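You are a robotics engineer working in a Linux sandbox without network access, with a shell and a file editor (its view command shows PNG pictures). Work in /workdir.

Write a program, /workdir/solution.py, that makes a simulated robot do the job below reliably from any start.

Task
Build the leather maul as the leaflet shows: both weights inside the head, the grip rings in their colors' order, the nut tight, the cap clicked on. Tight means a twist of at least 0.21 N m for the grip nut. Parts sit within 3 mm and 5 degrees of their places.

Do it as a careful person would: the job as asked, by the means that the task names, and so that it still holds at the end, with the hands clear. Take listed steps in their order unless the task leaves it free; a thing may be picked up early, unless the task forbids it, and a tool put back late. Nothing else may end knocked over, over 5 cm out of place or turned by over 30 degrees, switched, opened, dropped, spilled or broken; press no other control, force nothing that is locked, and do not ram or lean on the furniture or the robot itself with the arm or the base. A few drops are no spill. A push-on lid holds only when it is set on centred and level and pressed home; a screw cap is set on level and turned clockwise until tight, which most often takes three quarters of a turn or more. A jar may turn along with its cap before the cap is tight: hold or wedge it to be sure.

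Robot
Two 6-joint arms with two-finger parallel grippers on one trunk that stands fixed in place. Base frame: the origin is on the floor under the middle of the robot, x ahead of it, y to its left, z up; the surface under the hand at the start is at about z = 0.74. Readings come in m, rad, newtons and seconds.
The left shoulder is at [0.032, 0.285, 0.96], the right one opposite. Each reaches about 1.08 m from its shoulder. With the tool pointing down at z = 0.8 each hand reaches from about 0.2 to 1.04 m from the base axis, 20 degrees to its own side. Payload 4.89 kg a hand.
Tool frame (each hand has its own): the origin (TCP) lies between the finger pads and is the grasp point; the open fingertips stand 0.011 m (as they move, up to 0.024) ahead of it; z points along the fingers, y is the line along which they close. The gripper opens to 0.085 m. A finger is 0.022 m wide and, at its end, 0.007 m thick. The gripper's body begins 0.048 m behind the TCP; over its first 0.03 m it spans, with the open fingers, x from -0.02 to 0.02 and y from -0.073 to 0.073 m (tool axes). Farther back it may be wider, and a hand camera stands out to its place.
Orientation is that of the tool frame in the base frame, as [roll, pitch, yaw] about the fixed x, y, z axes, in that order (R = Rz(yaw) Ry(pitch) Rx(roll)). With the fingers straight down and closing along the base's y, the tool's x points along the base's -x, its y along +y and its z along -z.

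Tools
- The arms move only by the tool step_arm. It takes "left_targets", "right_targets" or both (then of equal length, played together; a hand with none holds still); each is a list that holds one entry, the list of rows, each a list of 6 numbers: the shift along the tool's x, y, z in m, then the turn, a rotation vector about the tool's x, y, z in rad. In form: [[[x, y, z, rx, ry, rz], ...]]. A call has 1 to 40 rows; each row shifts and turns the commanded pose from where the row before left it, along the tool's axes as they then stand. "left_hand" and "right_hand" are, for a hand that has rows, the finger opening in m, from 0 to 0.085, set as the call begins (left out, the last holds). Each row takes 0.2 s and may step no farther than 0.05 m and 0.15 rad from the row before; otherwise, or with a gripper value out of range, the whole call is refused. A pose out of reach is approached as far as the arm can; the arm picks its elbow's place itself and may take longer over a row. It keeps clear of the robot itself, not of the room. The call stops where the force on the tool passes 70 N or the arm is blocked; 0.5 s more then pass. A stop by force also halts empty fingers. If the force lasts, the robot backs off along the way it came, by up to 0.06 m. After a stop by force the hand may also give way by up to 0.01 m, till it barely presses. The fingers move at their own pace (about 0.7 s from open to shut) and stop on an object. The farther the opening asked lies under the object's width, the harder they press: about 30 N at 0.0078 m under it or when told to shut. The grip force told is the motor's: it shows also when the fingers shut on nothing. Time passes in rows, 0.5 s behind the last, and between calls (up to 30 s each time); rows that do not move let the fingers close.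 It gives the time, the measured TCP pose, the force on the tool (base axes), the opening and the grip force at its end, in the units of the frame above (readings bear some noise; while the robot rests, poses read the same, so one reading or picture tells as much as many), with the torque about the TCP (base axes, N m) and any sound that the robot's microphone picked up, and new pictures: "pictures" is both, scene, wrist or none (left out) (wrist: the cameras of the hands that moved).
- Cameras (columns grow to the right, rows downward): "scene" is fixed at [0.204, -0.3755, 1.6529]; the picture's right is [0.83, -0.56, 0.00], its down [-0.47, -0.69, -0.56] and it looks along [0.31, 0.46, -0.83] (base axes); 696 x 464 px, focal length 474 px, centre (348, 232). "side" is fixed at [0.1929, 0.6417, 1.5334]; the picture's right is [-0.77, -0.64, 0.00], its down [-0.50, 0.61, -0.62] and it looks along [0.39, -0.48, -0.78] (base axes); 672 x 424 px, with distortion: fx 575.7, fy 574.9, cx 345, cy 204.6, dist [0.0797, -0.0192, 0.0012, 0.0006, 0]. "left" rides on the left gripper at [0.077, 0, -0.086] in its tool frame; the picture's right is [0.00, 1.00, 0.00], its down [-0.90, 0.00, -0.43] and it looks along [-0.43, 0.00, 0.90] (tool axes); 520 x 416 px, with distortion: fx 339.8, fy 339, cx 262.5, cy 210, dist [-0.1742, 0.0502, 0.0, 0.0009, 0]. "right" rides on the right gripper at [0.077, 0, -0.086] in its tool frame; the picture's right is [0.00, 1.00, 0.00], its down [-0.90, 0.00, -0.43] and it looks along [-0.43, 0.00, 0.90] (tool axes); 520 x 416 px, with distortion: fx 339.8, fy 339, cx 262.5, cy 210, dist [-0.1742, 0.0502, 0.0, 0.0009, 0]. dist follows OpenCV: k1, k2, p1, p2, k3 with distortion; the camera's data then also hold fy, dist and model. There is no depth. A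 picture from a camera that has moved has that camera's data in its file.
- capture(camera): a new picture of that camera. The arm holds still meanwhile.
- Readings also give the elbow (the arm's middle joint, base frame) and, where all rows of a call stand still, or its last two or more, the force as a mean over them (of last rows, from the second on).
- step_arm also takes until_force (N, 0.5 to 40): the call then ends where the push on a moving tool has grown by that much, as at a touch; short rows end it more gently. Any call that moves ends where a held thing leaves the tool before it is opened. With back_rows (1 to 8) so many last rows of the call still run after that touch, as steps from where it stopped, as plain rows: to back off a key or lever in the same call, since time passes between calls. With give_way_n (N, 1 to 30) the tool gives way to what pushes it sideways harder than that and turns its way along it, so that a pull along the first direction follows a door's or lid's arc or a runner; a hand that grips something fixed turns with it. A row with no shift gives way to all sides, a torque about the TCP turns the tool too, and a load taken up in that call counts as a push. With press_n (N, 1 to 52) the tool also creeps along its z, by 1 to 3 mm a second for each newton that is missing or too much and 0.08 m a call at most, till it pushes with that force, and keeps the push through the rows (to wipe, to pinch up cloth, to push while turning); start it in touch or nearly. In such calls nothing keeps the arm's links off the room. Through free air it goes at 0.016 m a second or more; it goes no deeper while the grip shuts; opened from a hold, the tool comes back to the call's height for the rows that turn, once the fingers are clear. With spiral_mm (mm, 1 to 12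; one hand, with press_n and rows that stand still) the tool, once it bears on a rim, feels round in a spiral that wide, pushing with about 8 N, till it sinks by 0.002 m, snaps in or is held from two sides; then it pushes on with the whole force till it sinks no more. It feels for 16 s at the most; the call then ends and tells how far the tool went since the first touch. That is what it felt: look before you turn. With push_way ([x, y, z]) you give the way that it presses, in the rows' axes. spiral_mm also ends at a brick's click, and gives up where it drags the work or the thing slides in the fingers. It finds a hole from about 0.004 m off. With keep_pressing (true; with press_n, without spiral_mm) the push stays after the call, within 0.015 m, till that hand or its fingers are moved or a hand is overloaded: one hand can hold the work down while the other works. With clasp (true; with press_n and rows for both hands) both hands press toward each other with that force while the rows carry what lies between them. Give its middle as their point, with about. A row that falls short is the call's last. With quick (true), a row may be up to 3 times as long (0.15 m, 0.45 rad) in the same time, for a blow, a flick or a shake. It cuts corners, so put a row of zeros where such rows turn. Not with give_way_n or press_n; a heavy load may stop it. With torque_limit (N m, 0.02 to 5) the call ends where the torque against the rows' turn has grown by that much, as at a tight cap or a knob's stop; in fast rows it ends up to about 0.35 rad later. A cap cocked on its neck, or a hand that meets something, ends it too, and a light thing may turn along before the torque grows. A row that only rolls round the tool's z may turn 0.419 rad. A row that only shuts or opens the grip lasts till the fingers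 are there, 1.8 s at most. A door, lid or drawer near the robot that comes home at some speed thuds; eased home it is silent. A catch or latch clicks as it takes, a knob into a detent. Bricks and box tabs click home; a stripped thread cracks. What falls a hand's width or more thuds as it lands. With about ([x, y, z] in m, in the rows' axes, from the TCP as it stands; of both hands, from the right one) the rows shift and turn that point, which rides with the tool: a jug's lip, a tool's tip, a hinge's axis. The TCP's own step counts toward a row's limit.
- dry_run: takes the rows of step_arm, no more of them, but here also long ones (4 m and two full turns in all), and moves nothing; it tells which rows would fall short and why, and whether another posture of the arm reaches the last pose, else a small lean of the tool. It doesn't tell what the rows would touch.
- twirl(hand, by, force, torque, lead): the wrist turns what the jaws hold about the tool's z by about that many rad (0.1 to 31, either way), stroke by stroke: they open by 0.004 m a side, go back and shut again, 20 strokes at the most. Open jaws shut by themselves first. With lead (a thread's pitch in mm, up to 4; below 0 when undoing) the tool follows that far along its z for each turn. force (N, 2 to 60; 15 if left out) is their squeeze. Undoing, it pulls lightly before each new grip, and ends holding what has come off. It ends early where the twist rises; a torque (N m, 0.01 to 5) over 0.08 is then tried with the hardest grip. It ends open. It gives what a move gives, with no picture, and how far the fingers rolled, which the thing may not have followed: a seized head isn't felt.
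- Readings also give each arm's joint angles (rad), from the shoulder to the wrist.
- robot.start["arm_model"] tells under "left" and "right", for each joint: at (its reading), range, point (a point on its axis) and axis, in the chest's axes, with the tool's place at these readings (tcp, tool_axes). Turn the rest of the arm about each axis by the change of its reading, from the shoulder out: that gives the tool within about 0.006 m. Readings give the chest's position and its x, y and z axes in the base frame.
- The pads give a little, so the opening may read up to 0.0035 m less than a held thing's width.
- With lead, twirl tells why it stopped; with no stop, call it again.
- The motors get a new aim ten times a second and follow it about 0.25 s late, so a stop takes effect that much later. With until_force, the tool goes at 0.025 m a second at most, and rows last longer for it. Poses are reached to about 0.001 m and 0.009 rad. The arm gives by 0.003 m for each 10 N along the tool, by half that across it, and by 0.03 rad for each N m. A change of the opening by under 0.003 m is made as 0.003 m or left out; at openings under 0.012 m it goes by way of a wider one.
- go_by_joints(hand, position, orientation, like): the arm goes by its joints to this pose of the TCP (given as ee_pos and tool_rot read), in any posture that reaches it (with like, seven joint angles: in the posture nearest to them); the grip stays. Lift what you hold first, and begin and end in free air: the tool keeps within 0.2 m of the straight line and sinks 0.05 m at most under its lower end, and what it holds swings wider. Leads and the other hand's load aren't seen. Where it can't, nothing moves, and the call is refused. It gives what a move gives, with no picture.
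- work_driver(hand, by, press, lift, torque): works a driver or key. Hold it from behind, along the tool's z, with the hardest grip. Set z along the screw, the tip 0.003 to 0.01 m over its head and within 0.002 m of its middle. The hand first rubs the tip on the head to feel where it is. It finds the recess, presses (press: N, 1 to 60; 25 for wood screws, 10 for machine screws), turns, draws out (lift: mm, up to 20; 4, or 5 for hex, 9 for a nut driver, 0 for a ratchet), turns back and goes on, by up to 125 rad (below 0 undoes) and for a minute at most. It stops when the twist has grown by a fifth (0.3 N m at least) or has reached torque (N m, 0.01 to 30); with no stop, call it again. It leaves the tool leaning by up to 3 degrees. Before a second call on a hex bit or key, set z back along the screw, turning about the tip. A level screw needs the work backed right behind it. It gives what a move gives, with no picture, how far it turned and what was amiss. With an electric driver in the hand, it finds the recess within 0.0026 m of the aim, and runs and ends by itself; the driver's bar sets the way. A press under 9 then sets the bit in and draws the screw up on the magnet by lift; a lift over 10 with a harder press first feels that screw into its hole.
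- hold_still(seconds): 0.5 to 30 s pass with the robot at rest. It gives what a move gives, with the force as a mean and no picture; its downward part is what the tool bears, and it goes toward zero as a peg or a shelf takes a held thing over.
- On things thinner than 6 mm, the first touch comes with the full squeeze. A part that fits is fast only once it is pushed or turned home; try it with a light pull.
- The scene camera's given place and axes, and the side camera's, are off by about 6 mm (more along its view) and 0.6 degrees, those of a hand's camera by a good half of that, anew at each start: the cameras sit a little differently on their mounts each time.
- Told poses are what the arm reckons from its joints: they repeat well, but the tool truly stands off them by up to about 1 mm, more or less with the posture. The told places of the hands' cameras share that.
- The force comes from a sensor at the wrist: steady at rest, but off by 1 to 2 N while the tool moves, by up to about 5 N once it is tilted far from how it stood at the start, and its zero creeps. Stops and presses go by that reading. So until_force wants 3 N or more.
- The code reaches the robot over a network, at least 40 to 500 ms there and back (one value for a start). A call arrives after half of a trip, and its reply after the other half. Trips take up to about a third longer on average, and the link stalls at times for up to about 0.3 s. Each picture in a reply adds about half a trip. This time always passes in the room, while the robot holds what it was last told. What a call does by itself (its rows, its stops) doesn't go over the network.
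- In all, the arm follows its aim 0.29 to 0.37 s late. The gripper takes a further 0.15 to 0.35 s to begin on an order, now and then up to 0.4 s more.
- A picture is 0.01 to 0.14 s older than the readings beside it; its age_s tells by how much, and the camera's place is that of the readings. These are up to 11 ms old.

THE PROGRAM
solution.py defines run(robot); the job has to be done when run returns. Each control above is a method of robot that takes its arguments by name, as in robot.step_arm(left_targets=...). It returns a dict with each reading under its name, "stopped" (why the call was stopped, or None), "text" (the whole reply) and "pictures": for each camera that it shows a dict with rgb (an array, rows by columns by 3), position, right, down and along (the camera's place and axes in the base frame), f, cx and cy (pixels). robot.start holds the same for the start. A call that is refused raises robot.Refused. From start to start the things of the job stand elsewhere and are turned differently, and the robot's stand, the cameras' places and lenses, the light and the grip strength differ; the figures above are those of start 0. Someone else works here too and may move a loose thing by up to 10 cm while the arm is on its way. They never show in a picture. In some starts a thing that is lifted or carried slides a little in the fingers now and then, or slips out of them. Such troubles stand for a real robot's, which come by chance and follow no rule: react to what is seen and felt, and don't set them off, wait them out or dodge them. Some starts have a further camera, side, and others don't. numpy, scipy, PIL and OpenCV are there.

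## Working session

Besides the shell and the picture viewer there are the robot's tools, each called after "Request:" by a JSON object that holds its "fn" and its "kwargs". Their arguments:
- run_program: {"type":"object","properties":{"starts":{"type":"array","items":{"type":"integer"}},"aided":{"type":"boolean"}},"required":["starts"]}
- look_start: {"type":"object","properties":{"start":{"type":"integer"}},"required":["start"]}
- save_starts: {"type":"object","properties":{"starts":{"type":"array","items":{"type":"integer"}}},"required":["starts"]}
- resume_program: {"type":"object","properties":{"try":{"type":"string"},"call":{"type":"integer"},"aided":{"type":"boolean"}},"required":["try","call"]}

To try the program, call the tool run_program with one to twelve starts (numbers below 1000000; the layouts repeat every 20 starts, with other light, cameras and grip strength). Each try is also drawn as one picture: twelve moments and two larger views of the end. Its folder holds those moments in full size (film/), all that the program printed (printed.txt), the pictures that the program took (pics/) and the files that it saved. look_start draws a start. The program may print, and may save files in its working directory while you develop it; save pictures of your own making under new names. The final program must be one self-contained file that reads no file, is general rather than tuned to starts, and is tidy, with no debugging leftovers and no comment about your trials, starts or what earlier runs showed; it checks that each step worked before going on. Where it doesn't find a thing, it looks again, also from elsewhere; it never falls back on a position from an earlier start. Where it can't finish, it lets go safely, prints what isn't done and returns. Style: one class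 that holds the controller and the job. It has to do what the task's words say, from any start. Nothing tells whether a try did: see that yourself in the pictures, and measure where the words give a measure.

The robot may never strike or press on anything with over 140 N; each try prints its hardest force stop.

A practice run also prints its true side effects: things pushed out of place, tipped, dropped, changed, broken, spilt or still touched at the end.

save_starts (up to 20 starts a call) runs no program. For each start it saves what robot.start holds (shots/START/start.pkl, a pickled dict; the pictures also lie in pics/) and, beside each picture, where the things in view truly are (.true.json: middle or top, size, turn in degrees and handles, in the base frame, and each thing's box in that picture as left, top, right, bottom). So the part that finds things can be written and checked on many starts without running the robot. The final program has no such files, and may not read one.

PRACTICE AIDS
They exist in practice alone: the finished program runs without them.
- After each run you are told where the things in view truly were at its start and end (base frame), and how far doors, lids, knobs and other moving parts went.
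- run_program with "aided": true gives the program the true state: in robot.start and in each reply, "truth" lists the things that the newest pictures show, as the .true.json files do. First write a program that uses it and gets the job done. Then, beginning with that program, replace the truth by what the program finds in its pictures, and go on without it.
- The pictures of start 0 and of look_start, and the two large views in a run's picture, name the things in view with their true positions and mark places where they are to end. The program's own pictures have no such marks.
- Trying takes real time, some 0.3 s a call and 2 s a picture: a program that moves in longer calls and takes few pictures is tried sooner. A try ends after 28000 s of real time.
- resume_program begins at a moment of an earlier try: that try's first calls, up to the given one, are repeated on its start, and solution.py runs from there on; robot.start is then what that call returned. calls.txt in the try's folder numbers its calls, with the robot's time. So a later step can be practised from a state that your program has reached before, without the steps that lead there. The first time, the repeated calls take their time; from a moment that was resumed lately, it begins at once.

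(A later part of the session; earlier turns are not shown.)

```bash
cd /workdir && sed -n 420,500p solution.py; echo ......; sed -n 914,1200p solution.py
```

```text
    def rise(self, hand):
        """Takes a hand straight up over the rod's height."""
        here = self.pose(hand)
        if here[2] < self.safe_height() - 0.003:
            self.move(hand, [self.at_height(here, self.safe_height())])

    def park(self, hand):
        """Takes a hand up and out to its own side."""
        goal = np.array([0.50, 0.47 * SIDE[hand], self.safe_height() + 0.04, 0.0, 0.0])
        if np.linalg.norm(self.pose(hand) - goal) > 0.03:
            self.rise(hand)
            self.move(hand, [goal])

    # -------------------------------------------------------------- pictures

    def view_of(self, hand):
        """The newest picture of a hand's camera, with the camera's data and the maps that matching needs."""
        picture, (place, axes) = self.state["pictures"][hand], self.tool(hand)
        image = cv2.GaussianBlur(np.asarray(picture["rgb"], np.float32), (0, 0), 0.7)
        logs = np.log(image + 25.0)
        du, dv = (cv2.Sobel(logs, cv2.CV_32F, *order, scale=0.125) for order in ((1, 0), (0, 1)))
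        uu, vv, uv = (np.sum(a * b, axis=2) for a, b in ((du, du), (dv, dv), (du, dv)))
        around = cv2.GaussianBlur(uu + vv, (0, 0), 2.0)
        floor = 0.3 * around + 4 * np.median(around) + 0.0004
        view = SimpleNamespace(
            hand=hand, image=image, tool=(place, axes), place=place + axes @ self.eye[hand],
            axes=np.array([picture["right"], picture["down"], picture["along"]], float).T,
            focus=np.array([picture["f"], picture.get("fy", picture["f"])]),
            centre=np.array([picture["cx"], picture["cy"]]), dist=np.array(picture.get("dist", np.zeros(5))),
            edges=np.dstack([uu - vv, 2 * uv]) / (uu + vv + floor)[..., None],
            free=np.ones(image.shape[:2], np.uint8), peaks={})
        self.mask_fingers(view)
        view.edges *= view.free[..., None]
        self.mark_board(view)
        return view

    def mark_board(self, view):
        """Marks the pixels of the board's colour, and notes how that colour looks to the view's camera."""
        tints, usable = self.tints(view.image), (view.free > 0) & (view.image.max(axis=2) < 250)
        view.tint = self.board_tint.get(view.hand, BOARD_TINT)
        for spread in (BOARD_SPREAD if view.hand in self.board_tint else 2 * BOARD_SPREAD, BOARD_SPREAD):
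            view.board = usable & np.all(np.abs(tints - view.tint) < spread, axis=2)
            if view.board.mean() > 0.05:
                view.tint = self.board_tint[view.hand] = np.median(tints[view.board], axis=0)

    @staticmethod
    def tints(colours):
        """Colours as logs of green, of red over green and of blue over green."""
        red, green, blue = np.moveaxis(np.log(colours + 8.0), -1, 0)
        return np.stack([green, red - green, blue - green], axis=-1)

    def mask_fingers(self, view):
        """Marks the pixels that the hand's own fingers and palm hide."""
        place, axes = view.tool
        low, high = (corner[:6] for corner in self.hand_boxes(self.opening(view.hand)))
        share = np.array(list(np.ndindex(4, 4, 4))) / 3
        for a, b in zip(low, high):
            pixels = self.project(view, (a + share * (b - a)) @ axes.T + place)
            cv2.fillConvexPoly(view.free, cv2.convexHull(np.clip(pixels, -2000, 2000).astype(np.int32)), 0)
        view.free[int(self.project(view, place + axes @ PALM_EDGE)[1]):] = 0
        margin = 5 if view.hand in self.mount else 25
        view.free = cv2.erode(view.free, np.ones((margin, margin), np.uint8))

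    def camera(self, view):
        """A view's place and axes, set right by what is known of the camera's mount."""
        if view.hand not in self.mount:
            return view.place, view.axes
        shift, turn = self.mount[view.hand]
        return view.place + view.axes @ shift, view.axes @ turn

    def project(self, view, points):
        """The pixels at which points show."""
        place, axes = self.camera(view)
        local = (points - place) @ axes
        depth = np.maximum(local[..., 2], 0.01)
        x, y = (np.minimum(np.maximum(local[..., i] / depth, -2.0), 2.0) for i in (0, 1))
        k1, k2, p1, p2, k3 = view.dist
        square = x * x + y * y
        scale = 1 + square * (k1 + square * (k2 + square * k3)) + 2 * (p2 * x + p1 * y)
        return np.stack([x * scale + p2 * square, y * scale + p1 * square], axis=-1) * view.focus + view.centre

......
        return self.part(ORDER[index], self.on_rod(self.seat(index)))

    def in_tool(self, part, place, axes):
        """A part as it lies in a tool's frame."""
        return self.part(part.kind, (part.base - place) @ axes, part.axis @ axes)

    def in_base(self, held, place, axes):
        """Where a held part is when the tool has this place and these axes."""
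        return self.part(held.kind, place + axes @ held.base, axes @ held.axis)

    def fit_held(self, view, held):
        """How a held part lies between the pads by a view, and how well it fits there."""
        x, y, z = view.tool[1].T
        freedoms = [np.r_[0.002 * x, 0, 0, 0], np.r_[0.0005 * y, 0, 0, 0], np.r_[0.002 * z, 0, 0, 0],
                    np.r_[0, 0, 0, 0.02 * y]]
        part, fits = self.in_base(held, *view.tool), []
        for turn, span, doubt in ((0.0, 0.0, 0.0), (0.0, 0.009, 0.04), (-0.2, 0.006, 0.2), (0.2, 0.006, 0.2)):
            guess = self.moved([part], np.r_[0, 0, 0, turn * y], self.middle(part))
            if span:
                guess = self.slide(view, guess, self.grid(x, z, span, 0.0006))
            guess = self.refine([view], guess, freedoms, spans=(4, 3, 2, 2, 1.5))
            fits.append((self.score(view, guess) - doubt, guess[0]))
        score, part = max(fits, key=lambda fit: fit[0])
        return self.in_tool(part, *view.tool), score

    def fit_maul(self, view, others=(), more=0):
        """Lays the maul onto a view's edges, where it stood or round about; tells whether it is there."""
        others = [*self.parts, *others]
        for span, step, enough in ((0.004, 0.001, 0.35), (0.12, 0.0025, 0.45)):
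            parts = self.slide(view, self.maul(more), self.grid(AHEAD, LEFT, span, step), others)
            parts = self.refine([view], parts, [np.r_[0.002 * way, 0, 0, 0] for way in (AHEAD, LEFT)], others)
            if self.score(view, parts, others) > enough:
                self.core.base = parts[0].base
                return True
        return False

    def score(self, view, parts, others=()):
        """How well a view's edges agree with parts where they are; 0 if too little of them is in sight."""
        outline = self.outline(view, parts, others)
        return self.agreement(view, outline, outline.pixels) if outline.share > 0.15 else 0.0

    def height_on_rod(self, view, kind, low, high):
        """The height on the rod, between two, at which a view shows a part's top best, and how well."""
        start = max(low, FOOT_HEIGHT)
        outline = self.outline(view, [self.part(kind, self.on_rod(start))], [self.core])
        top = outline.points[:, 2] > self.on_rod(start + 0.6 * HEIGHT[kind])[2]
        outline.pattern *= top[:, None] * outline.weights.sum() / (outline.weights[top].sum() + 1e-9)
        heights = np.arange(low, high, 0.0004)
        points = outline.points + (heights - start)[:, None, None] * UP
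        scores = self.agreement(view, outline, self.project(view, points))
        return heights[np.argmax(scores)], scores.max()

    def on_rod(self, height):
        return self.core.base + height * self.core.axis

    # ----------------------------------------------------------- calibration

    def note_sighting(self, view, part, seen):
        """Notes where a view shows the top of a part that stands on the board."""
        if seen.axis[2] > 0.999 and seen.kind != "core" and self.board_margin(seen.base) > 0.008:
            pixel = self.project(view, seen.base + HEIGHT[seen.kind] * UP)
            self.sightings.append(SimpleNamespace(view=view, part=part, pixel=pixel))

    def first_sightings(self, views):
        """Notes the plainly upright parts in each view, and which of them are the same."""
        same = []
        for view in views:
            rated = []
            for kind in sorted(set(ORDER)):
                for _, part in self.guesses(view, kind, False)[:3]:
                    part = self.polish([view], part)
                    if self.outline(view, [part]).share > 0.9:
                        rated.append((self.rating([view], part), part))
            taken = []
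            for rating, part in sorted(rated, key=lambda pair: -pair[0]):
                if rating > 0.52 and not any(self.overlap(part, other) for other in taken):
                    taken.append(part)
                    same.append(next((other for other in same if other.kind == part.kind
                                      and self.overlap(part, other)), part))
                    self.note_sighting(view, same[-1], part)

    def calibrate(self, hand):
        """Finds how a hand's camera sits on its mount: all its sightings of a part have to meet."""
        groups = {}
        for sighting in self.sightings:
            if sighting.view.hand == hand:
                groups.setdefault(id(sighting.view), []).append(sighting)
        sightings = [sighting for group in groups.values() for sighting in group]
        same = np.array([[one.part is other.part for other in sightings] for one in sightings], float)
        heights = [np.array([self.board.top + HEIGHT[one.part.kind] for one in group]) for group in groups.values()]
        noise = np.array([0.0001 + 0.0006 * (one.view.place[2] - self.board.top) for one in sightings])

        def misses(values):
            self.mount[hand] = (0.004 * values[:3], Rotation.from_rotvec(0.007 * values[3:]).as_matrix())
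            if not sightings:
                return values
            places = np.vstack([self.unproject(group[0].view, [one.pixel for one in group], z)[:, :2]
                                for group, z in zip(groups.values(), heights)])
            means = (same / noise ** 2) @ places / (same @ noise ** -2)[:, None]
            return np.r_[((places - means) / noise[:, None]).ravel(), values]

        start = least_squares(misses, np.zeros(6), loss="soft_l1", diff_step=None).x
        misses(least_squares(misses, start, loss="cauchy", f_scale=2.0).x)

    # --------------------------------------------------------- looking round

    def look(self, hand):
        """A new view from a hand's camera."""
        self.command(hand, np.zeros((1, 6)), pictures="wrist")
        return self.view_of(hand)

    def on_board(self, ahead, left):
        """The point of the board's plane that lies so far from its middle."""
        return np.r_[self.board.centre + self.board.axes @ [ahead, left], self.board.top]

    def hands_for(self, place):
        """Both hands, the one on a place's side of the board first."""
        return HANDS if place[1] > self.board.centre[1] else HANDS[::-1]

    def look_round(self, outlooks):
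        """Views from over places, each given with the hand's yaw in degrees."""
        views = []
        for place, yaw in outlooks:
            hand = self.hands_for(place)[0]
            self.park(self.other(hand))
            for share in (1.0, 0.9, 0.8):
                pose = np.r_[share * place[:2], self.board.top + 0.3, np.radians([yaw, 15])]
                found = self.route(hand, pose, MAX_OPENING, self.obstacles())
                if found and not self.move(hand, found[0], MAX_OPENING):
                    views.append(self.look(hand))
                    break
        return views

    def board_outlooks(self):
        length = self.board.half[1]
        return [(self.on_board(ahead, side * share * length), side * yaw) for side in (1, -1)
                for ahead, share, yaw in ((0.06, 0.6, -80), (-0.06, 0.6, -80), (0.0, 0.4, 0), (0.06, 0.4, 80))]

    def table_outlooks(self):
        depth, length = self.board.half
        return [(self.on_board(ahead, side * left), side * yaw) for side in (-1, 1)
                for ahead, left, yaw in ((0.0, length + 0.15, -80), (-depth - 0.08, length, -40),
                                         (-depth - 0.1, 0.1, 0))]

    def survey(self):
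        """Finds the board, how the hands' cameras sit, and the parts."""
        try:
            self.find_board([self.view_of(hand) for hand in HANDS])
        except Trouble:
            self.board_tint.clear()
        for _ in range(3):
            thought = np.r_[self.board.centre, self.board.half]
            views = self.look_round(self.board_outlooks())
            self.find_board(views)
            if np.abs(np.r_[self.board.centre, self.board.half] - thought).max() < 0.04:
                break
        self.first_sightings(views)
        self.map_out(views)
        self.feel_board()
        self.map_out(views)

    def map_out(self, views):
        """Works out the cameras' mounts, the board's outline and the parts' places anew from views."""
        for hand in HANDS:
            self.calibrate(hand)
        self.find_board(views)
        self.core, self.parts = None, []
        self.take_stock(views, self.missing())
        for sighting in self.sightings:
            sighting.part = next((part for part in self.parts if part.kind == sighting.part.kind
                                  and self.overlap(part, sighting.part)), sighting.part)

    def feel_board(self):
        """Measures the board's height with a light touch of the fingertips."""
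        for spot in self.free_spots(0.02)[:4]:
            hand = self.hands_for(spot)[0]
            self.park(self.other(hand))
            pose = np.r_[spot + 0.06 * UP, 0.0, 0.0]
            found = self.route(hand, pose, 0.02, self.obstacles())
            if found and not self.move(hand, found[0][:-1], 0.02):
                touched = (not self.feel(hand, [pose], force=8)
                           and self.move(hand, [self.shifted(pose, -0.07 * UP)], step=0.003, until_force=4))
                top = self.pose(hand)[2] - self.reach(self.opening(hand))
                self.rise(hand)
                if touched and top < self.board.top + 0.005:
                    self.board.top = top
                    return

    def free_spots(self, radius, away_from=None):
        """Places on the board for a thing of a radius, the roomiest and handiest first."""
        depth, length = self.board.half - radius - 0.015
        spots = np.array([self.on_board(ahead, left) for ahead in np.arange(-depth, 0.3 * depth, 0.01)
                          for left in np.arange(-length, length, 0.01)])
        room = np.full(len(spots), 0.08)
        for body in self.bodies():
            points = self.part_points(body)
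            tall = 0.08 if points[:, 2].max() > self.board.top + 0.1 else 0.0
            room = np.minimum(room, cdist(spots[:, :2], points[:, :2]).min(axis=1) - radius - tall)
        merit = room - 0.1 * np.linalg.norm(spots - self.on_board(-0.05, 0.0), axis=1)
        chosen = [] if away_from is None else [away_from]
        for index in np.argsort(-merit):
            if room[index] > 0.015 and all(np.linalg.norm(spots[index] - spot) > 0.05 for spot in chosen):
                chosen.append(spots[index])
        return chosen[away_from is not None:]

    def missing(self):
        """The kinds that are still needed and whose places aren't known."""
        wanted = Counter(ORDER[self.built:]) - Counter(part.kind for part in self.parts)
        return [*wanted.elements(), *(["core"] if self.core is None else [])]

    def forget(self, part):
        self.parts = [other for other in self.parts if other is not part]
        if part is self.core:
            self.core = None

    def review(self, view, target=None):
        """Sets right the loose parts that a view shows and forgets those that are gone; tells if target is there."""
        there = True
        for part in [*self.parts, *([self.core] if target is self.core is not None else [])]:
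            others, eye = self.bodies(part), self.camera(view)[0]
            steep = np.linalg.norm((eye - part.base)[:2]) < 1.2 * (eye - part.base)[2]
            if part is not target and not (steep and self.outline(view, [part], others).share > 0.9):
                continue
            seen = self.polish([view], part, others)
            rating = self.rating([view], seen, others)
            if rating is None:
                continue
            if rating > (0.42 if part is not target else 0.27):
                self.note_sighting(view, part, seen)
                part.base, part.axis = seen.base, seen.axis
            elif rating < 0.15 or part is target:
                self.forget(part)
                self.lost_near, there = part.base, there and part is not target
        return there

    def search(self):
        """Looks for what is missing: on the rod, near where it was last, over the board, then over the table."""
        rounds, near, views = [self.board_outlooks(), self.table_outlooks()], self.lost_near, []
        if near is not None:
            rounds.insert(0, [(near, -50), (near, 50)])
        if self.core is not None and ORDER[self.built] in self.missing():
            if near is None or np.linalg.norm((near - self.core.base)[:2]) < 0.04:
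                self.look_on_rod()
        for outlooks in rounds:
            for view in self.look_round(outlooks):
                self.review(view)
                views.append(view)
            self.lost_near = None
            if not self.take_stock(views, self.missing()):
                return

    def look_on_rod(self):
        """Sees whether the next part has slid down the rod to its seat by itself."""
        view, kind, seat = self.find_maul(), ORDER[self.built], self.seat(self.built)
        height, score = self.height_on_rod(view, kind, seat - HEIGHT[kind] - 0.004, HEIGHT["core"])
        part = self.part(kind, self.on_rod(height))
        if score > 0.45 and abs(height - seat) < 0.6 * HEIGHT[kind] and self.colour_fit(view, part) > 0.45:
            if kind == "cap":
                self.enter(part)
            else:
                self.built += 1

    def find_maul(self):
        """Makes sure of where the maul stands, looking from round its last place; gives the view that shows it."""
        inward = LEFT * np.sign(self.board.centre[1] - self.core.base[1])
        for aside in (0.1 * inward, -0.1 * inward, -0.12 * AHEAD):
            for view in self.look_round([(self.core.base + aside, 0)]):
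                if self.fit_maul(view):
                    return view
        if not self.built:
            self.lost_near, self.core = self.core.base, None
        raise Trouble("the maul no longer stands where it stood")

    # -------------------------------------------------------------- planning

    @staticmethod
    def width(kind):
        """How wide a kind is where the fingers take it."""
        return 2 * (ROD_RADIUS if kind == "core" else RADIUS[kind])

    def facing(self, part, axes):
        """A part with its top toward a hand, if it has no way up of its own."""
        if part.kind in ONE_WAY_UP or part.axis @ axes[:, 2] < 0:
            return part
        return self.part(part.kind, part.base + HEIGHT[part.kind] * part.axis, -part.axis)

    def grasp(self, part, yaw, lean):
```

```bash
cd /workdir && sed -n 1200,1677p solution.py
```

```text
    def grasp(self, part, yaw, lean):
        """The pose that takes a part by its side, the pads just clear of its underside and of the ground."""
        if abs(part.axis[2]) < 0.99:
            yaw += (np.arctan2(part.axis[1], part.axis[0]) - yaw + np.pi / 2) % np.pi - np.pi / 2
        pose = np.r_[0.0, 0.0, 0.0, yaw, lean]
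        axes, width = self.axes(pose), self.width(part.kind)
        part = self.facing(part, axes)
        height = np.abs(part.axis @ axes) @ [0.011, 0.0, 0.008] + GRIP_HEIGHT.get(part.kind, 0.002)
        pose[:3] = part.base + height * part.axis - (self.reach(width) - 0.008) * axes[:, 2]
        return self.shifted(pose, max(0.0, 0.0015 - self.pad_height(pose, width + PLAY)) * UP)

    def as_held(self, part, place, axes):
        """How a part lies in a tool that has shut on it."""
        held = self.in_tool(self.facing(part, axes), place, axes)
        held.base[1] = held.axis[1] = 0.0
        held.axis /= np.linalg.norm(held.axis)
        return held

    def grasps(self, hand, part, leans):
        """The poses with room to take a part, the handiest first."""
        obstacles, opening, found = self.obstacles(part), self.width(part.kind) + PLAY, []
        yaws = YAWS
        if abs(part.axis[2]) < 0.99:
            yaws = np.arctan2(part.axis[1], part.axis[0]) + np.pi * np.arange(-2, 3)
        own = self.part_points(part)
        for rank, lean in enumerate(np.radians(leans)):
            for yaw in yaws[np.abs(yaws) < 3.8]:
                pose = self.grasp(part, yaw, lean)
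                around = np.vstack([obstacles, own[np.linalg.norm(own[:, :3] - pose[:3], axis=1) > 0.06]])
                room = self.gap(hand, pose, opening, around)
                if room >= MIN_GAP:
                    turning = abs(yaw - 0.5 * self.pose(hand)[3])
                    found.append((0.45 * rank + 0.1 * turning - 60 * min(room, 0.016), pose))
        return [pose for _, pose in sorted(found, key=lambda option: option[0])]

    def plan_pick(self, part, leans, placing):
        """A hand, and its way to a grasp after which placing finds a way on; None if there is none."""
        between = part.base if self.core is None else (2 * part.base + self.core.base) / 3
        for hand in self.hands_for(between):
            self.park(self.other(hand))
            obstacles, hopeless = self.obstacles(part), Counter()
            for pose in self.grasps(hand, part, leans):
                held = self.as_held(part, pose[:3], self.axes(pose))
                slant = round(self.upright_lean(held), 1)
                if hopeless[slant] < 2:
                    found = self.route(hand, pose, self.width(part.kind) + PLAY, obstacles)
                    if found and placing(hand, held, obstacles, (pose, found[1])):
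                        return hand, found[0]
                    hopeless[slant] += bool(found)
        return None

    @staticmethod
    def upright_lean(held):
        """The hand's lean at which a held part stands upright."""
        return np.arctan2(held.axis[0], -held.axis[2])

    def holding(self, held, base, yaw):
        """The pose that holds a part upright with its base at a place."""
        pose = np.r_[0.0, 0.0, 0.0, yaw, self.upright_lean(held)]
        return self.shifted(pose, base - self.axes(pose) @ held.base)

    def look_pose(self, hand, held, yaw):
        """The pose over the rod's tip, just so far aside that the camera sees the maul past the held part."""
        pose = self.holding(held, np.zeros(3), 0.0)
        x, _, z = pose[:3] + self.axes(pose) @ self.eye[hand]
        slope = min((-RADIUS[held.kind] - x) / (z - height) for height in (0.0, HEIGHT[held.kind]))
        aside = max(0.0, 0.012 - x - slope * (z + 0.03), 0.025 - x - slope * (z + 0.03 + HEIGHT["core"]))
        return self.holding(held, self.on_rod(HEIGHT["core"] + 0.03) + aside * np.r_[np.cos(yaw), np.sin(yaw), 0], yaw)

    def plan_thread(self, hand, held, obstacles, start):
        """The way to the look pose and the height at which to let a part go on the rod; None if there is none."""
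        seat, opening, options = self.seat(self.built), self.width(held.kind) + PLAY, []
        for yaw in YAWS:
            for height in np.arange(seat, min(seat + MAX_SLIDE + 0.001, max(0.18, seat + 0.001)), 0.008):
                room = self.gap(hand, self.holding(held, self.on_rod(height), yaw), opening, obstacles)
                if room > 0.0025:
                    turning = abs(yaw - 0.7 * start[0][3])
                    options.append((round(height - seat, 2) * 100 + turning, yaw, height))
                    break
        for _, yaw, height in sorted(options):
            look = self.look_pose(hand, held, yaw)
            found = self.route(hand, look, opening, obstacles, self.part_points(held), start)
            down = [self.holding(held, self.on_rod(z), yaw) for z in (HEIGHT["core"] + 0.03, height)]
            if found and self.way_gap(hand, down, opening, obstacles, start=(look, found[1]))[0] > 0.002:
                return found[0], height
        return None

    def plan_set_down(self, hand, held, obstacles, start):
        """The way to a pose that sets a held part on a free spot, upright or else on its side; or None."""
        way, lean = self.plan_stand_up(hand, held, obstacles, start), self.upright_lean(held)
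        if way or held.kind == "core" or abs(lean) < np.pi / 4:
            return way
        return self.plan_spot(hand, held, obstacles, start, lean - np.sign(lean) * np.pi / 2)

    def plan_stand_up(self, hand, held, obstacles, start):
        """The way to a pose that stands a held part upright on a free spot, or None."""
        lean = self.upright_lean(held)
        return self.plan_spot(hand, held, obstacles, start, lean) if abs(lean) < np.radians(100) else None

    def plan_spot(self, hand, held, obstacles, start, lean):
        """The way to a pose, at this lean, that rests a held part on a free spot; or None."""
        opening, load = self.width(held.kind) + PLAY, self.part_points(held)
        away_from = self.in_base(held, start[0][:3], self.axes(start[0])).base
        for spot in self.free_spots(RADIUS[held.kind], away_from)[:6]:
            for yaw in sorted(YAWS[::2], key=lambda angle: abs(angle - 0.7 * start[0][3])):
                pose = np.r_[0.0, 0.0, 0.0, yaw, lean]
                axes = self.axes(pose)
                pose[:3] = spot - np.r_[(axes @ self.middle(held))[:2], np.min(load[:, :3] @ axes[2])]
                room = self.gap(hand, pose, opening, obstacles, load=load)
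                if room > MIN_GAP and self.pad_height(pose, opening) > -0.003:
                    found = self.route(hand, pose, opening, obstacles, load, start)
                    if found:
                        return found[0]
        return None

    def nut_grasp(self):
        """The pose that takes the nut on the rod, the fingertips well clear of the pommel disc."""
        return self.grasp(self.part("nut", self.on_rod(self.nut_height + 0.0025)), 0.0, 0.0)

    def plan_hold(self):
        """The hand that turns the nut and the other one's way to the maul's foot; None if there is none."""
        obstacles, foot, pose = self.obstacles(), self.part("collar", self.core.base), self.nut_grasp()
        for hand in HANDS:
            self.park(hand)
        for turner in self.hands_for(self.core.base):
            holder = self.other(turner)
            joints = self.way_gap(turner, [self.at_height(pose, self.safe_height()), pose], 0.04, obstacles)[1]
            if joints is None:
                continue
            sweep = np.vstack([self.arm_balls(turner, pose, joints), np.r_[pose[:3] + 0.1 * UP, 0.11]])
            for yaw in sorted(YAWS, key=lambda angle: abs(angle - SIDE[holder] * np.radians(110))):
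                hold = self.grasp(foot, yaw, np.radians(58))
                hold[:3] += (self.reach(self.width("collar")) - self.reach(2 * RADIUS["core"])) * self.axes(hold)[:, 2]
                back = self.shifted(hold, 0.07 * np.r_[np.cos(yaw), np.sin(yaw), 0.3])
                found = self.route(holder, back, HOLD_OPENING, obstacles)
                if found and self.way_gap(holder, [hold], HOLD_OPENING, np.vstack([obstacles, sweep]),
                                          start=(back, found[1]))[0] > 0.004:
                    return turner, [*found[0], hold]
        return None

    # -------------------------------------------------------------- handling

    def here(self, hand):
        return self.pose(hand), self.joints(hand)

    def go(self, hand, way, opening=None):
        """Moves through free air, all the way and with what the hand holds."""
        stopped = self.move(hand, way, opening)
        self.check_hold(hand)
        if stopped:
            raise Trouble(f"the {hand} hand was stopped on its way")

    def descend(self, hand, way, opening=None):
        """Moves through a way whose last leg goes down among the things, and feels along that leg."""
        self.go(hand, way[:-1], opening)
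        met = self.feel(hand, way[-1:], force=8)
        self.check_hold(hand)
        if met:
            raise Trouble(f"the {hand} hand met something on its way down")

    def check_hold(self, hand):
        """Makes sure that a hand still has its part."""
        held = self.held.get(hand)
        if held is None:
            return
        if self.opening(hand) < self.width(held.kind) - 0.005 or "left the tool" in self.state["text"]:
            del self.held[hand]
            self.lost_near = self.pose(hand)[:3]
            self.set_opening(hand, self.width(held.kind) + PLAY)
            raise Trouble(f"the {held.kind} slipped out of the fingers")

    def pick(self, part, hand, way):
        """Takes a loose part, looking at it from just above and again between the fingers."""
        pose, width = way[-1], self.width(part.kind)
        opening = width + (0.035 if part.kind == "core" else PLAY)
        self.descend(hand, [*way[:-1], self.shifted(pose, 0.06 * UP)], opening)
        for clearance in (0.03, 0.0):
            view = self.look(hand)
            otherwise = self.other_way(view, part)
            if otherwise:
                self.forget(part)
                self.enter(otherwise)
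                raise Trouble(f"the {part.kind} rests otherwise than it seemed to")
            if not self.review(view, part):
                raise Trouble(f"the {part.kind} is no longer where it was")
            self.calibrate(hand)
            seen = self.polish([view], part, self.bodies(part), span=0.002)
            pose = self.grasp(seen, *pose[3:])
            if self.feel(hand, [self.shifted(pose, clearance * UP), pose], force=8):
                self.lost_near = part.base
                raise Trouble(f"the fingers met something beside the {part.kind}")
        self.set_opening(hand, 0.0)
        self.forget(part)
        if abs(self.opening(hand) - width + 0.0007) > 0.0035:
            self.set_opening(hand, max(opening, self.opening(hand) + 0.006))
            self.lost_near = part.base
            raise Trouble(f"the fingers did not shut on the {part.kind}")
        self.held[hand] = self.as_held(seen, *self.tool(hand))

    def release(self, hand):
        """Opens the fingers just clear of the held part; gives back the part where it then is."""
        part = self.in_base(self.held.pop(hand), *self.tool(hand))
        self.set_opening(hand, self.width(part.kind) + PLAY)
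        return part

    def set_down(self, hand):
        """Puts a held part on a free spot of the board, or else straight down."""
        way = self.plan_set_down(hand, self.held[hand], self.obstacles(), self.here(hand))
        if way:
            self.descend(hand, [*way[:-1], self.shifted(way[-1], 0.015 * UP)])
        self.feel(hand, [self.at_height(self.pose(hand), way[-1][2] - 0.004 if way else TABLE_HEIGHT)])
        self.check_hold(hand)
        part = self.release(hand)
        axis = UP if part.axis[2] > 0.7 else np.r_[part.axis[:2], 0.0] / np.hypot(*part.axis[:2])
        self.enter(self.settled(part.kind, self.middle(part), axis))
        self.rise(hand)

    def relocate(self, parts):
        """Moves the first of some parts that can be taken to a free spot, and stands it up there."""
        for part in parts:
            if part.axis[2] > 0.99:
                leans = (0, 15, 30, -15, 45)
            elif part.axis[2] > 0.3 or part.kind == "core":
                leans = (20, 0, 35, -20, -35, 45, -45, 55)
            else:
                leans = (45, -45, 20, 0, -20)
            plan = self.plan_pick(part, leans, self.plan_stand_up) or self.plan_pick(part, leans, self.plan_set_down)
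            if plan:
                self.pick(part, *plan)
                self.set_down(plan[0])
                return
        self.forget(parts[0])
        self.lost_near = parts[0].base
        raise Trouble(f"no hand can take the {parts[0].kind}")

    def let_go(self):
        """Puts down what the hands hold and takes them up."""
        for hand in HANDS:
            for _ in range(2):
                with suppress(Trouble):
                    if hand in self.held:
                        self.set_down(hand)
                    self.rise(hand)
            self.held.pop(hand, None)

    # --------------------------------------------------------------- the job

    def aim(self, hand):
        """Takes the held part over the rod's tip and measures both; gives the yaw and the height to let go at."""
        for _ in range(3):
            plan = self.plan_thread(hand, self.held[hand], self.obstacles(), self.here(hand))
            if plan is None:
                break
            self.go(hand, plan[0])
            view, stood = self.look(hand), self.core.base
            self.check_hold(hand)
            held, score = self.fit_held(view, self.held[hand])
            if score < 0.3:
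                raise Trouble(f"the {held.kind} lies askew in the fingers")
            self.held[hand] = held
            if not self.fit_maul(view, [self.in_base(held, *view.tool)]):
                self.set_down(hand)
                self.find_maul()
                raise Trouble("the maul was not to be seen under the hand")
            if np.linalg.norm(self.core.base - stood) < 0.008:
                return plan[0][-1], plan[1]
        raise Trouble(f"the {ORDER[self.built]} could not be brought to the rod")

    def lower(self, hand, yaw, height, aside=0.0):
        """Lowers the held part along the rod toward a height; gives the height at which it met something, or None."""
        held, off = self.held[hand], aside * np.r_[np.cos(yaw), np.sin(yaw), 0.0]
        heights = [HEIGHT["core"] + 0.005, height - (0.004 if height < self.seat(self.built) + 0.001 else 0.0)]
        poses = [self.holding(held, self.on_rod(z) + off, yaw) for z in heights]
        met = self.feel(hand, [pose for pose in poses if pose[2] < self.pose(hand)[2]])
        self.check_hold(hand)
        return self.in_base(held, *self.tool(hand)).base[2] - self.core.base[2] if met else None

    def rod_in_sight(self, hand):
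        """Whether the maul is still under the hand that has lowered a part onto it."""
        view = self.look(hand)
        others = [self.in_base(self.held[hand], *view.tool)]
        parts = self.slide(view, self.maul(), self.grid(AHEAD, LEFT, 0.003, 0.0005), others)
        return self.score(view, parts, others) > 0.25

    def thread(self, hand):
        """Puts the held part on the rod, as far down as the hand can take it; gives the look pose."""
        kind = self.held[hand].kind
        for tries, aside in enumerate((0.0, 0.0, 0.001, -0.001, 0.0)):
            look, height = self.aim(hand)
            self.go(hand, [self.holding(self.held[hand], self.on_rod(HEIGHT["core"] + z), look[3])
                           for z in (0.03, 0.012)])
            met = self.lower(hand, look[3], height, aside)
            if met is None:
                if self.rod_in_sight(hand):
                    return look
            elif met < max(height + 0.004, HEIGHT["core"] - (0.015 if tries else 0.1)):
                return look
        raise Trouble(f"the {kind} does not go on the rod")

    def seat_part(self, hand, look):
        """Lets the threaded part go and sees that it reaches its seat; takes it further down if it hangs."""
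        kind, seat = ORDER[self.built], self.seat(self.built)
        for _ in range(3):
            self.release(hand)
            self.rise(hand)
            self.go(hand, [look])
            view = self.look(hand)
            self.fit_maul(view, more=1)
            height, score = self.height_on_rod(view, kind, seat - 0.004, HEIGHT["core"] + 0.002)
            if score < 0.3:
                self.lost_near = self.core.base
                raise Trouble(f"the {kind} is not to be seen on the rod")
            if height < seat + 0.007 or score < 0.5:
                return
            part = self.part(kind, self.on_rod(height))
            pose = self.grasp(part, *look[3:])
            self.go(hand, [self.at_height(pose, max(look[2], pose[2] + 0.03))])
            self.feel(hand, [pose], force=8)
            self.set_opening(hand, 0.0)
            self.held[hand] = self.as_held(part, *self.tool(hand))
            self.lower(hand, look[3], max(seat, height - 0.03))
        raise Trouble(f"the {kind} hangs on the rod above its seat")

    def click_on(self, hand):
        """Presses the held cap home on the rod's tip, till it snaps or holds against a light pull."""
        heard = self.state["text"]
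        for force in (16, 24, 32):
            self.command(hand, np.zeros((6, 6)), press_n=force)
            if re.search("snap|click", heard + self.state["text"]):
                return
        if not self.feel(hand, [self.shifted(self.pose(hand), 0.006 * UP)]):
            raise Trouble("the cap does not click on")
        self.command(hand, np.zeros((6, 6)), press_n=16)

    def add_next(self):
        """One go at the next part: puts it on, or else moves it or a neighbour to where a hand can take it."""
        kind = ORDER[self.built]
        parts = sorted((part for part in self.parts if part.kind == kind), key=lambda part: -part.axis[2])
        leans = (53,) if kind in HEAVY else (0,) if kind == "cap" else (0, 15, -15, 53, 30)
        for part in parts:
            plan = part.axis[2] > 0.99 and self.plan_pick(part, leans, self.plan_thread)
            if plan:
                self.pick(part, *plan)
                look = self.thread(plan[0])
                if kind == "cap":
                    self.click_on(plan[0])
                self.seat_part(plan[0], look)
                self.built += 1
                return
        beside = [part for part in self.parts if np.linalg.norm(part.base - parts[0].base) < 0.09]
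        self.relocate(parts + sorted(beside, key=lambda part: np.linalg.norm(part.base - parts[0].base))[1:])

    def tighten(self):
        """Screws the nut down and tight while the other hand holds the maul by its foot."""
        self.find_maul()
        plan = self.plan_hold()
        if plan is None:
            raise Trouble("the hands can't both get at the maul")
        turner, way = plan
        holder = self.other(turner)
        self.descend(holder, way[:-1], HOLD_OPENING)
        try:
            if self.feel(holder, way[-1:], force=6):
                raise Trouble("the hand that is to hold the maul met something")
            self.set_opening(holder, 0.0)
            if abs(self.opening(holder) - 2 * RADIUS["core"]) > 0.004:
                raise Trouble("the fingers did not shut on the maul's foot")
            self.screw(turner)
        finally:
            self.set_opening(turner, self.width("nut") + PLAY)
            self.park(turner)
            self.set_opening(holder, HOLD_OPENING)
            self.move(holder, way[-2:-1])

    def measure_nut(self, hand):
        """Takes a hand up over the nut and sees how high on the rod that stands."""
        self.set_opening(hand, self.width("nut") + PLAY)
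        self.rise(hand)
        self.go(hand, [self.at_height(self.nut_grasp(), self.safe_height())])
        view = self.look(hand)
        found = self.fit_maul(view, more=-1)
        height, score = self.height_on_rod(view, "nut", THREAD_END - 0.004, HEIGHT["core"])
        if not found or score < 0.4:
            raise Trouble("the nut is not to be seen under the hand")
        self.nut_height = height

    def twirl(self, hand):
        """Gives the nut two turns at most; tells the twist that it resisted with, or 0 if it ran free."""
        with suppress(Trouble):
            for _ in range(2):
                self.call(self.robot.twirl, hand=hand, by=2 * np.pi, force=15, torque=NUT_TORQUE, lead=THREAD_LEAD_MM)
                if "rose to the torque" in self.state["text"]:
                    return NUT_TORQUE
                slipped = re.search(r"at about ([\d.]+) N m", self.state["text"])
                if slipped:
                    return float(slipped.group(1))
        return 0.0

    def pull_tight(self, hand):
        """Turns the nut on in small steps under the hardest grip; tells the greatest twist that it bore at rest."""
        rest, twist = self.state[hand + "_wrist_torque"][2], 0.0
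        self.set_opening(hand, 0.0)
        for _ in range(24):
            if twist >= NUT_TORQUE or self.command(hand, np.outer([1, 0, 0], [0, 0, 0, 0, 0, 0.07])):
                break
            twist = max(twist, self.state[hand + "_wrist_torque"][2] - rest)
        return twist

    def work_nut(self, hand, stroke):
        """Takes a hand down to the nut, works a stroke on it and sees where that leaves it; tells the twist."""
        if self.feel(hand, [self.nut_grasp()], force=6):
            raise Trouble("the fingers met something beside the nut")
        twist = stroke(hand)
        self.measure_nut(hand)
        return twist

    def screw(self, hand):
        """Turns the nut till it is down and bears the twist aimed at or, if the pads slip, the least one twice."""
        self.measure_nut(hand)
        passed = 0
        for _ in range(10):
            twist = self.work_nut(hand, self.twirl)
            if self.nut_height < THREAD_END + 0.0025:
                borne = self.work_nut(hand, self.pull_tight)
                passed += max(twist, borne) >= LEAST_TWIST
                if borne >= NUT_TORQUE or passed > 1:
                    self.tight = True
                    return
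        raise Trouble("the nut does not come tight")

    def needed(self):
        """What the next step needs and whose place isn't known, or None."""
        if self.core is None:
            return "core"
        return None if any(part.kind == ORDER[self.built] for part in self.parts) else ORDER[self.built]

    def take_step(self):
        """Looks for whatever is lost, then has one go at what comes next."""
        if self.lost_near is not None or self.needed():
            self.search()
        if self.needed():
            raise Trouble(f"the {self.needed()} is not to be found")
        if self.core.axis[2] < 0.99:
            self.relocate([self.core])
        elif ORDER[self.built] == "cap" and not self.tight:
            self.tighten()
        else:
            self.add_next()

    def assemble(self):
        """Takes step after step, each a few times at most, with free hands after whatever goes wrong."""
        tries, reasons = Counter(), {}
        while self.built < len(ORDER):
            stage = (self.built, self.tight)
            tries[stage] += 1
            if tries[stage] > ATTEMPTS:
                raise Trouble(reasons.get(stage, f"no hand can take the {ORDER[self.built]} to the rod"))
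            try:
                self.take_step()
            except Trouble as trouble:
                reasons[stage] = str(trouble)
                self.let_go()

    def build(self):
        """Does the whole job and takes the hands clear; where it can't, it says what is left."""
        try:
            self.survey()
            self.assemble()
        except Trouble as trouble:
            left = [*ORDER[self.built:], *([] if self.tight else ["tightening the nut"])]
            print(f"Not finished: {trouble}. Still to do: {', '.join(left)}.")
        for hand in HANDS:
            with suppress(Trouble):
                self.park(hand)


def run(robot):
    MaulBuilder(robot).build()
```

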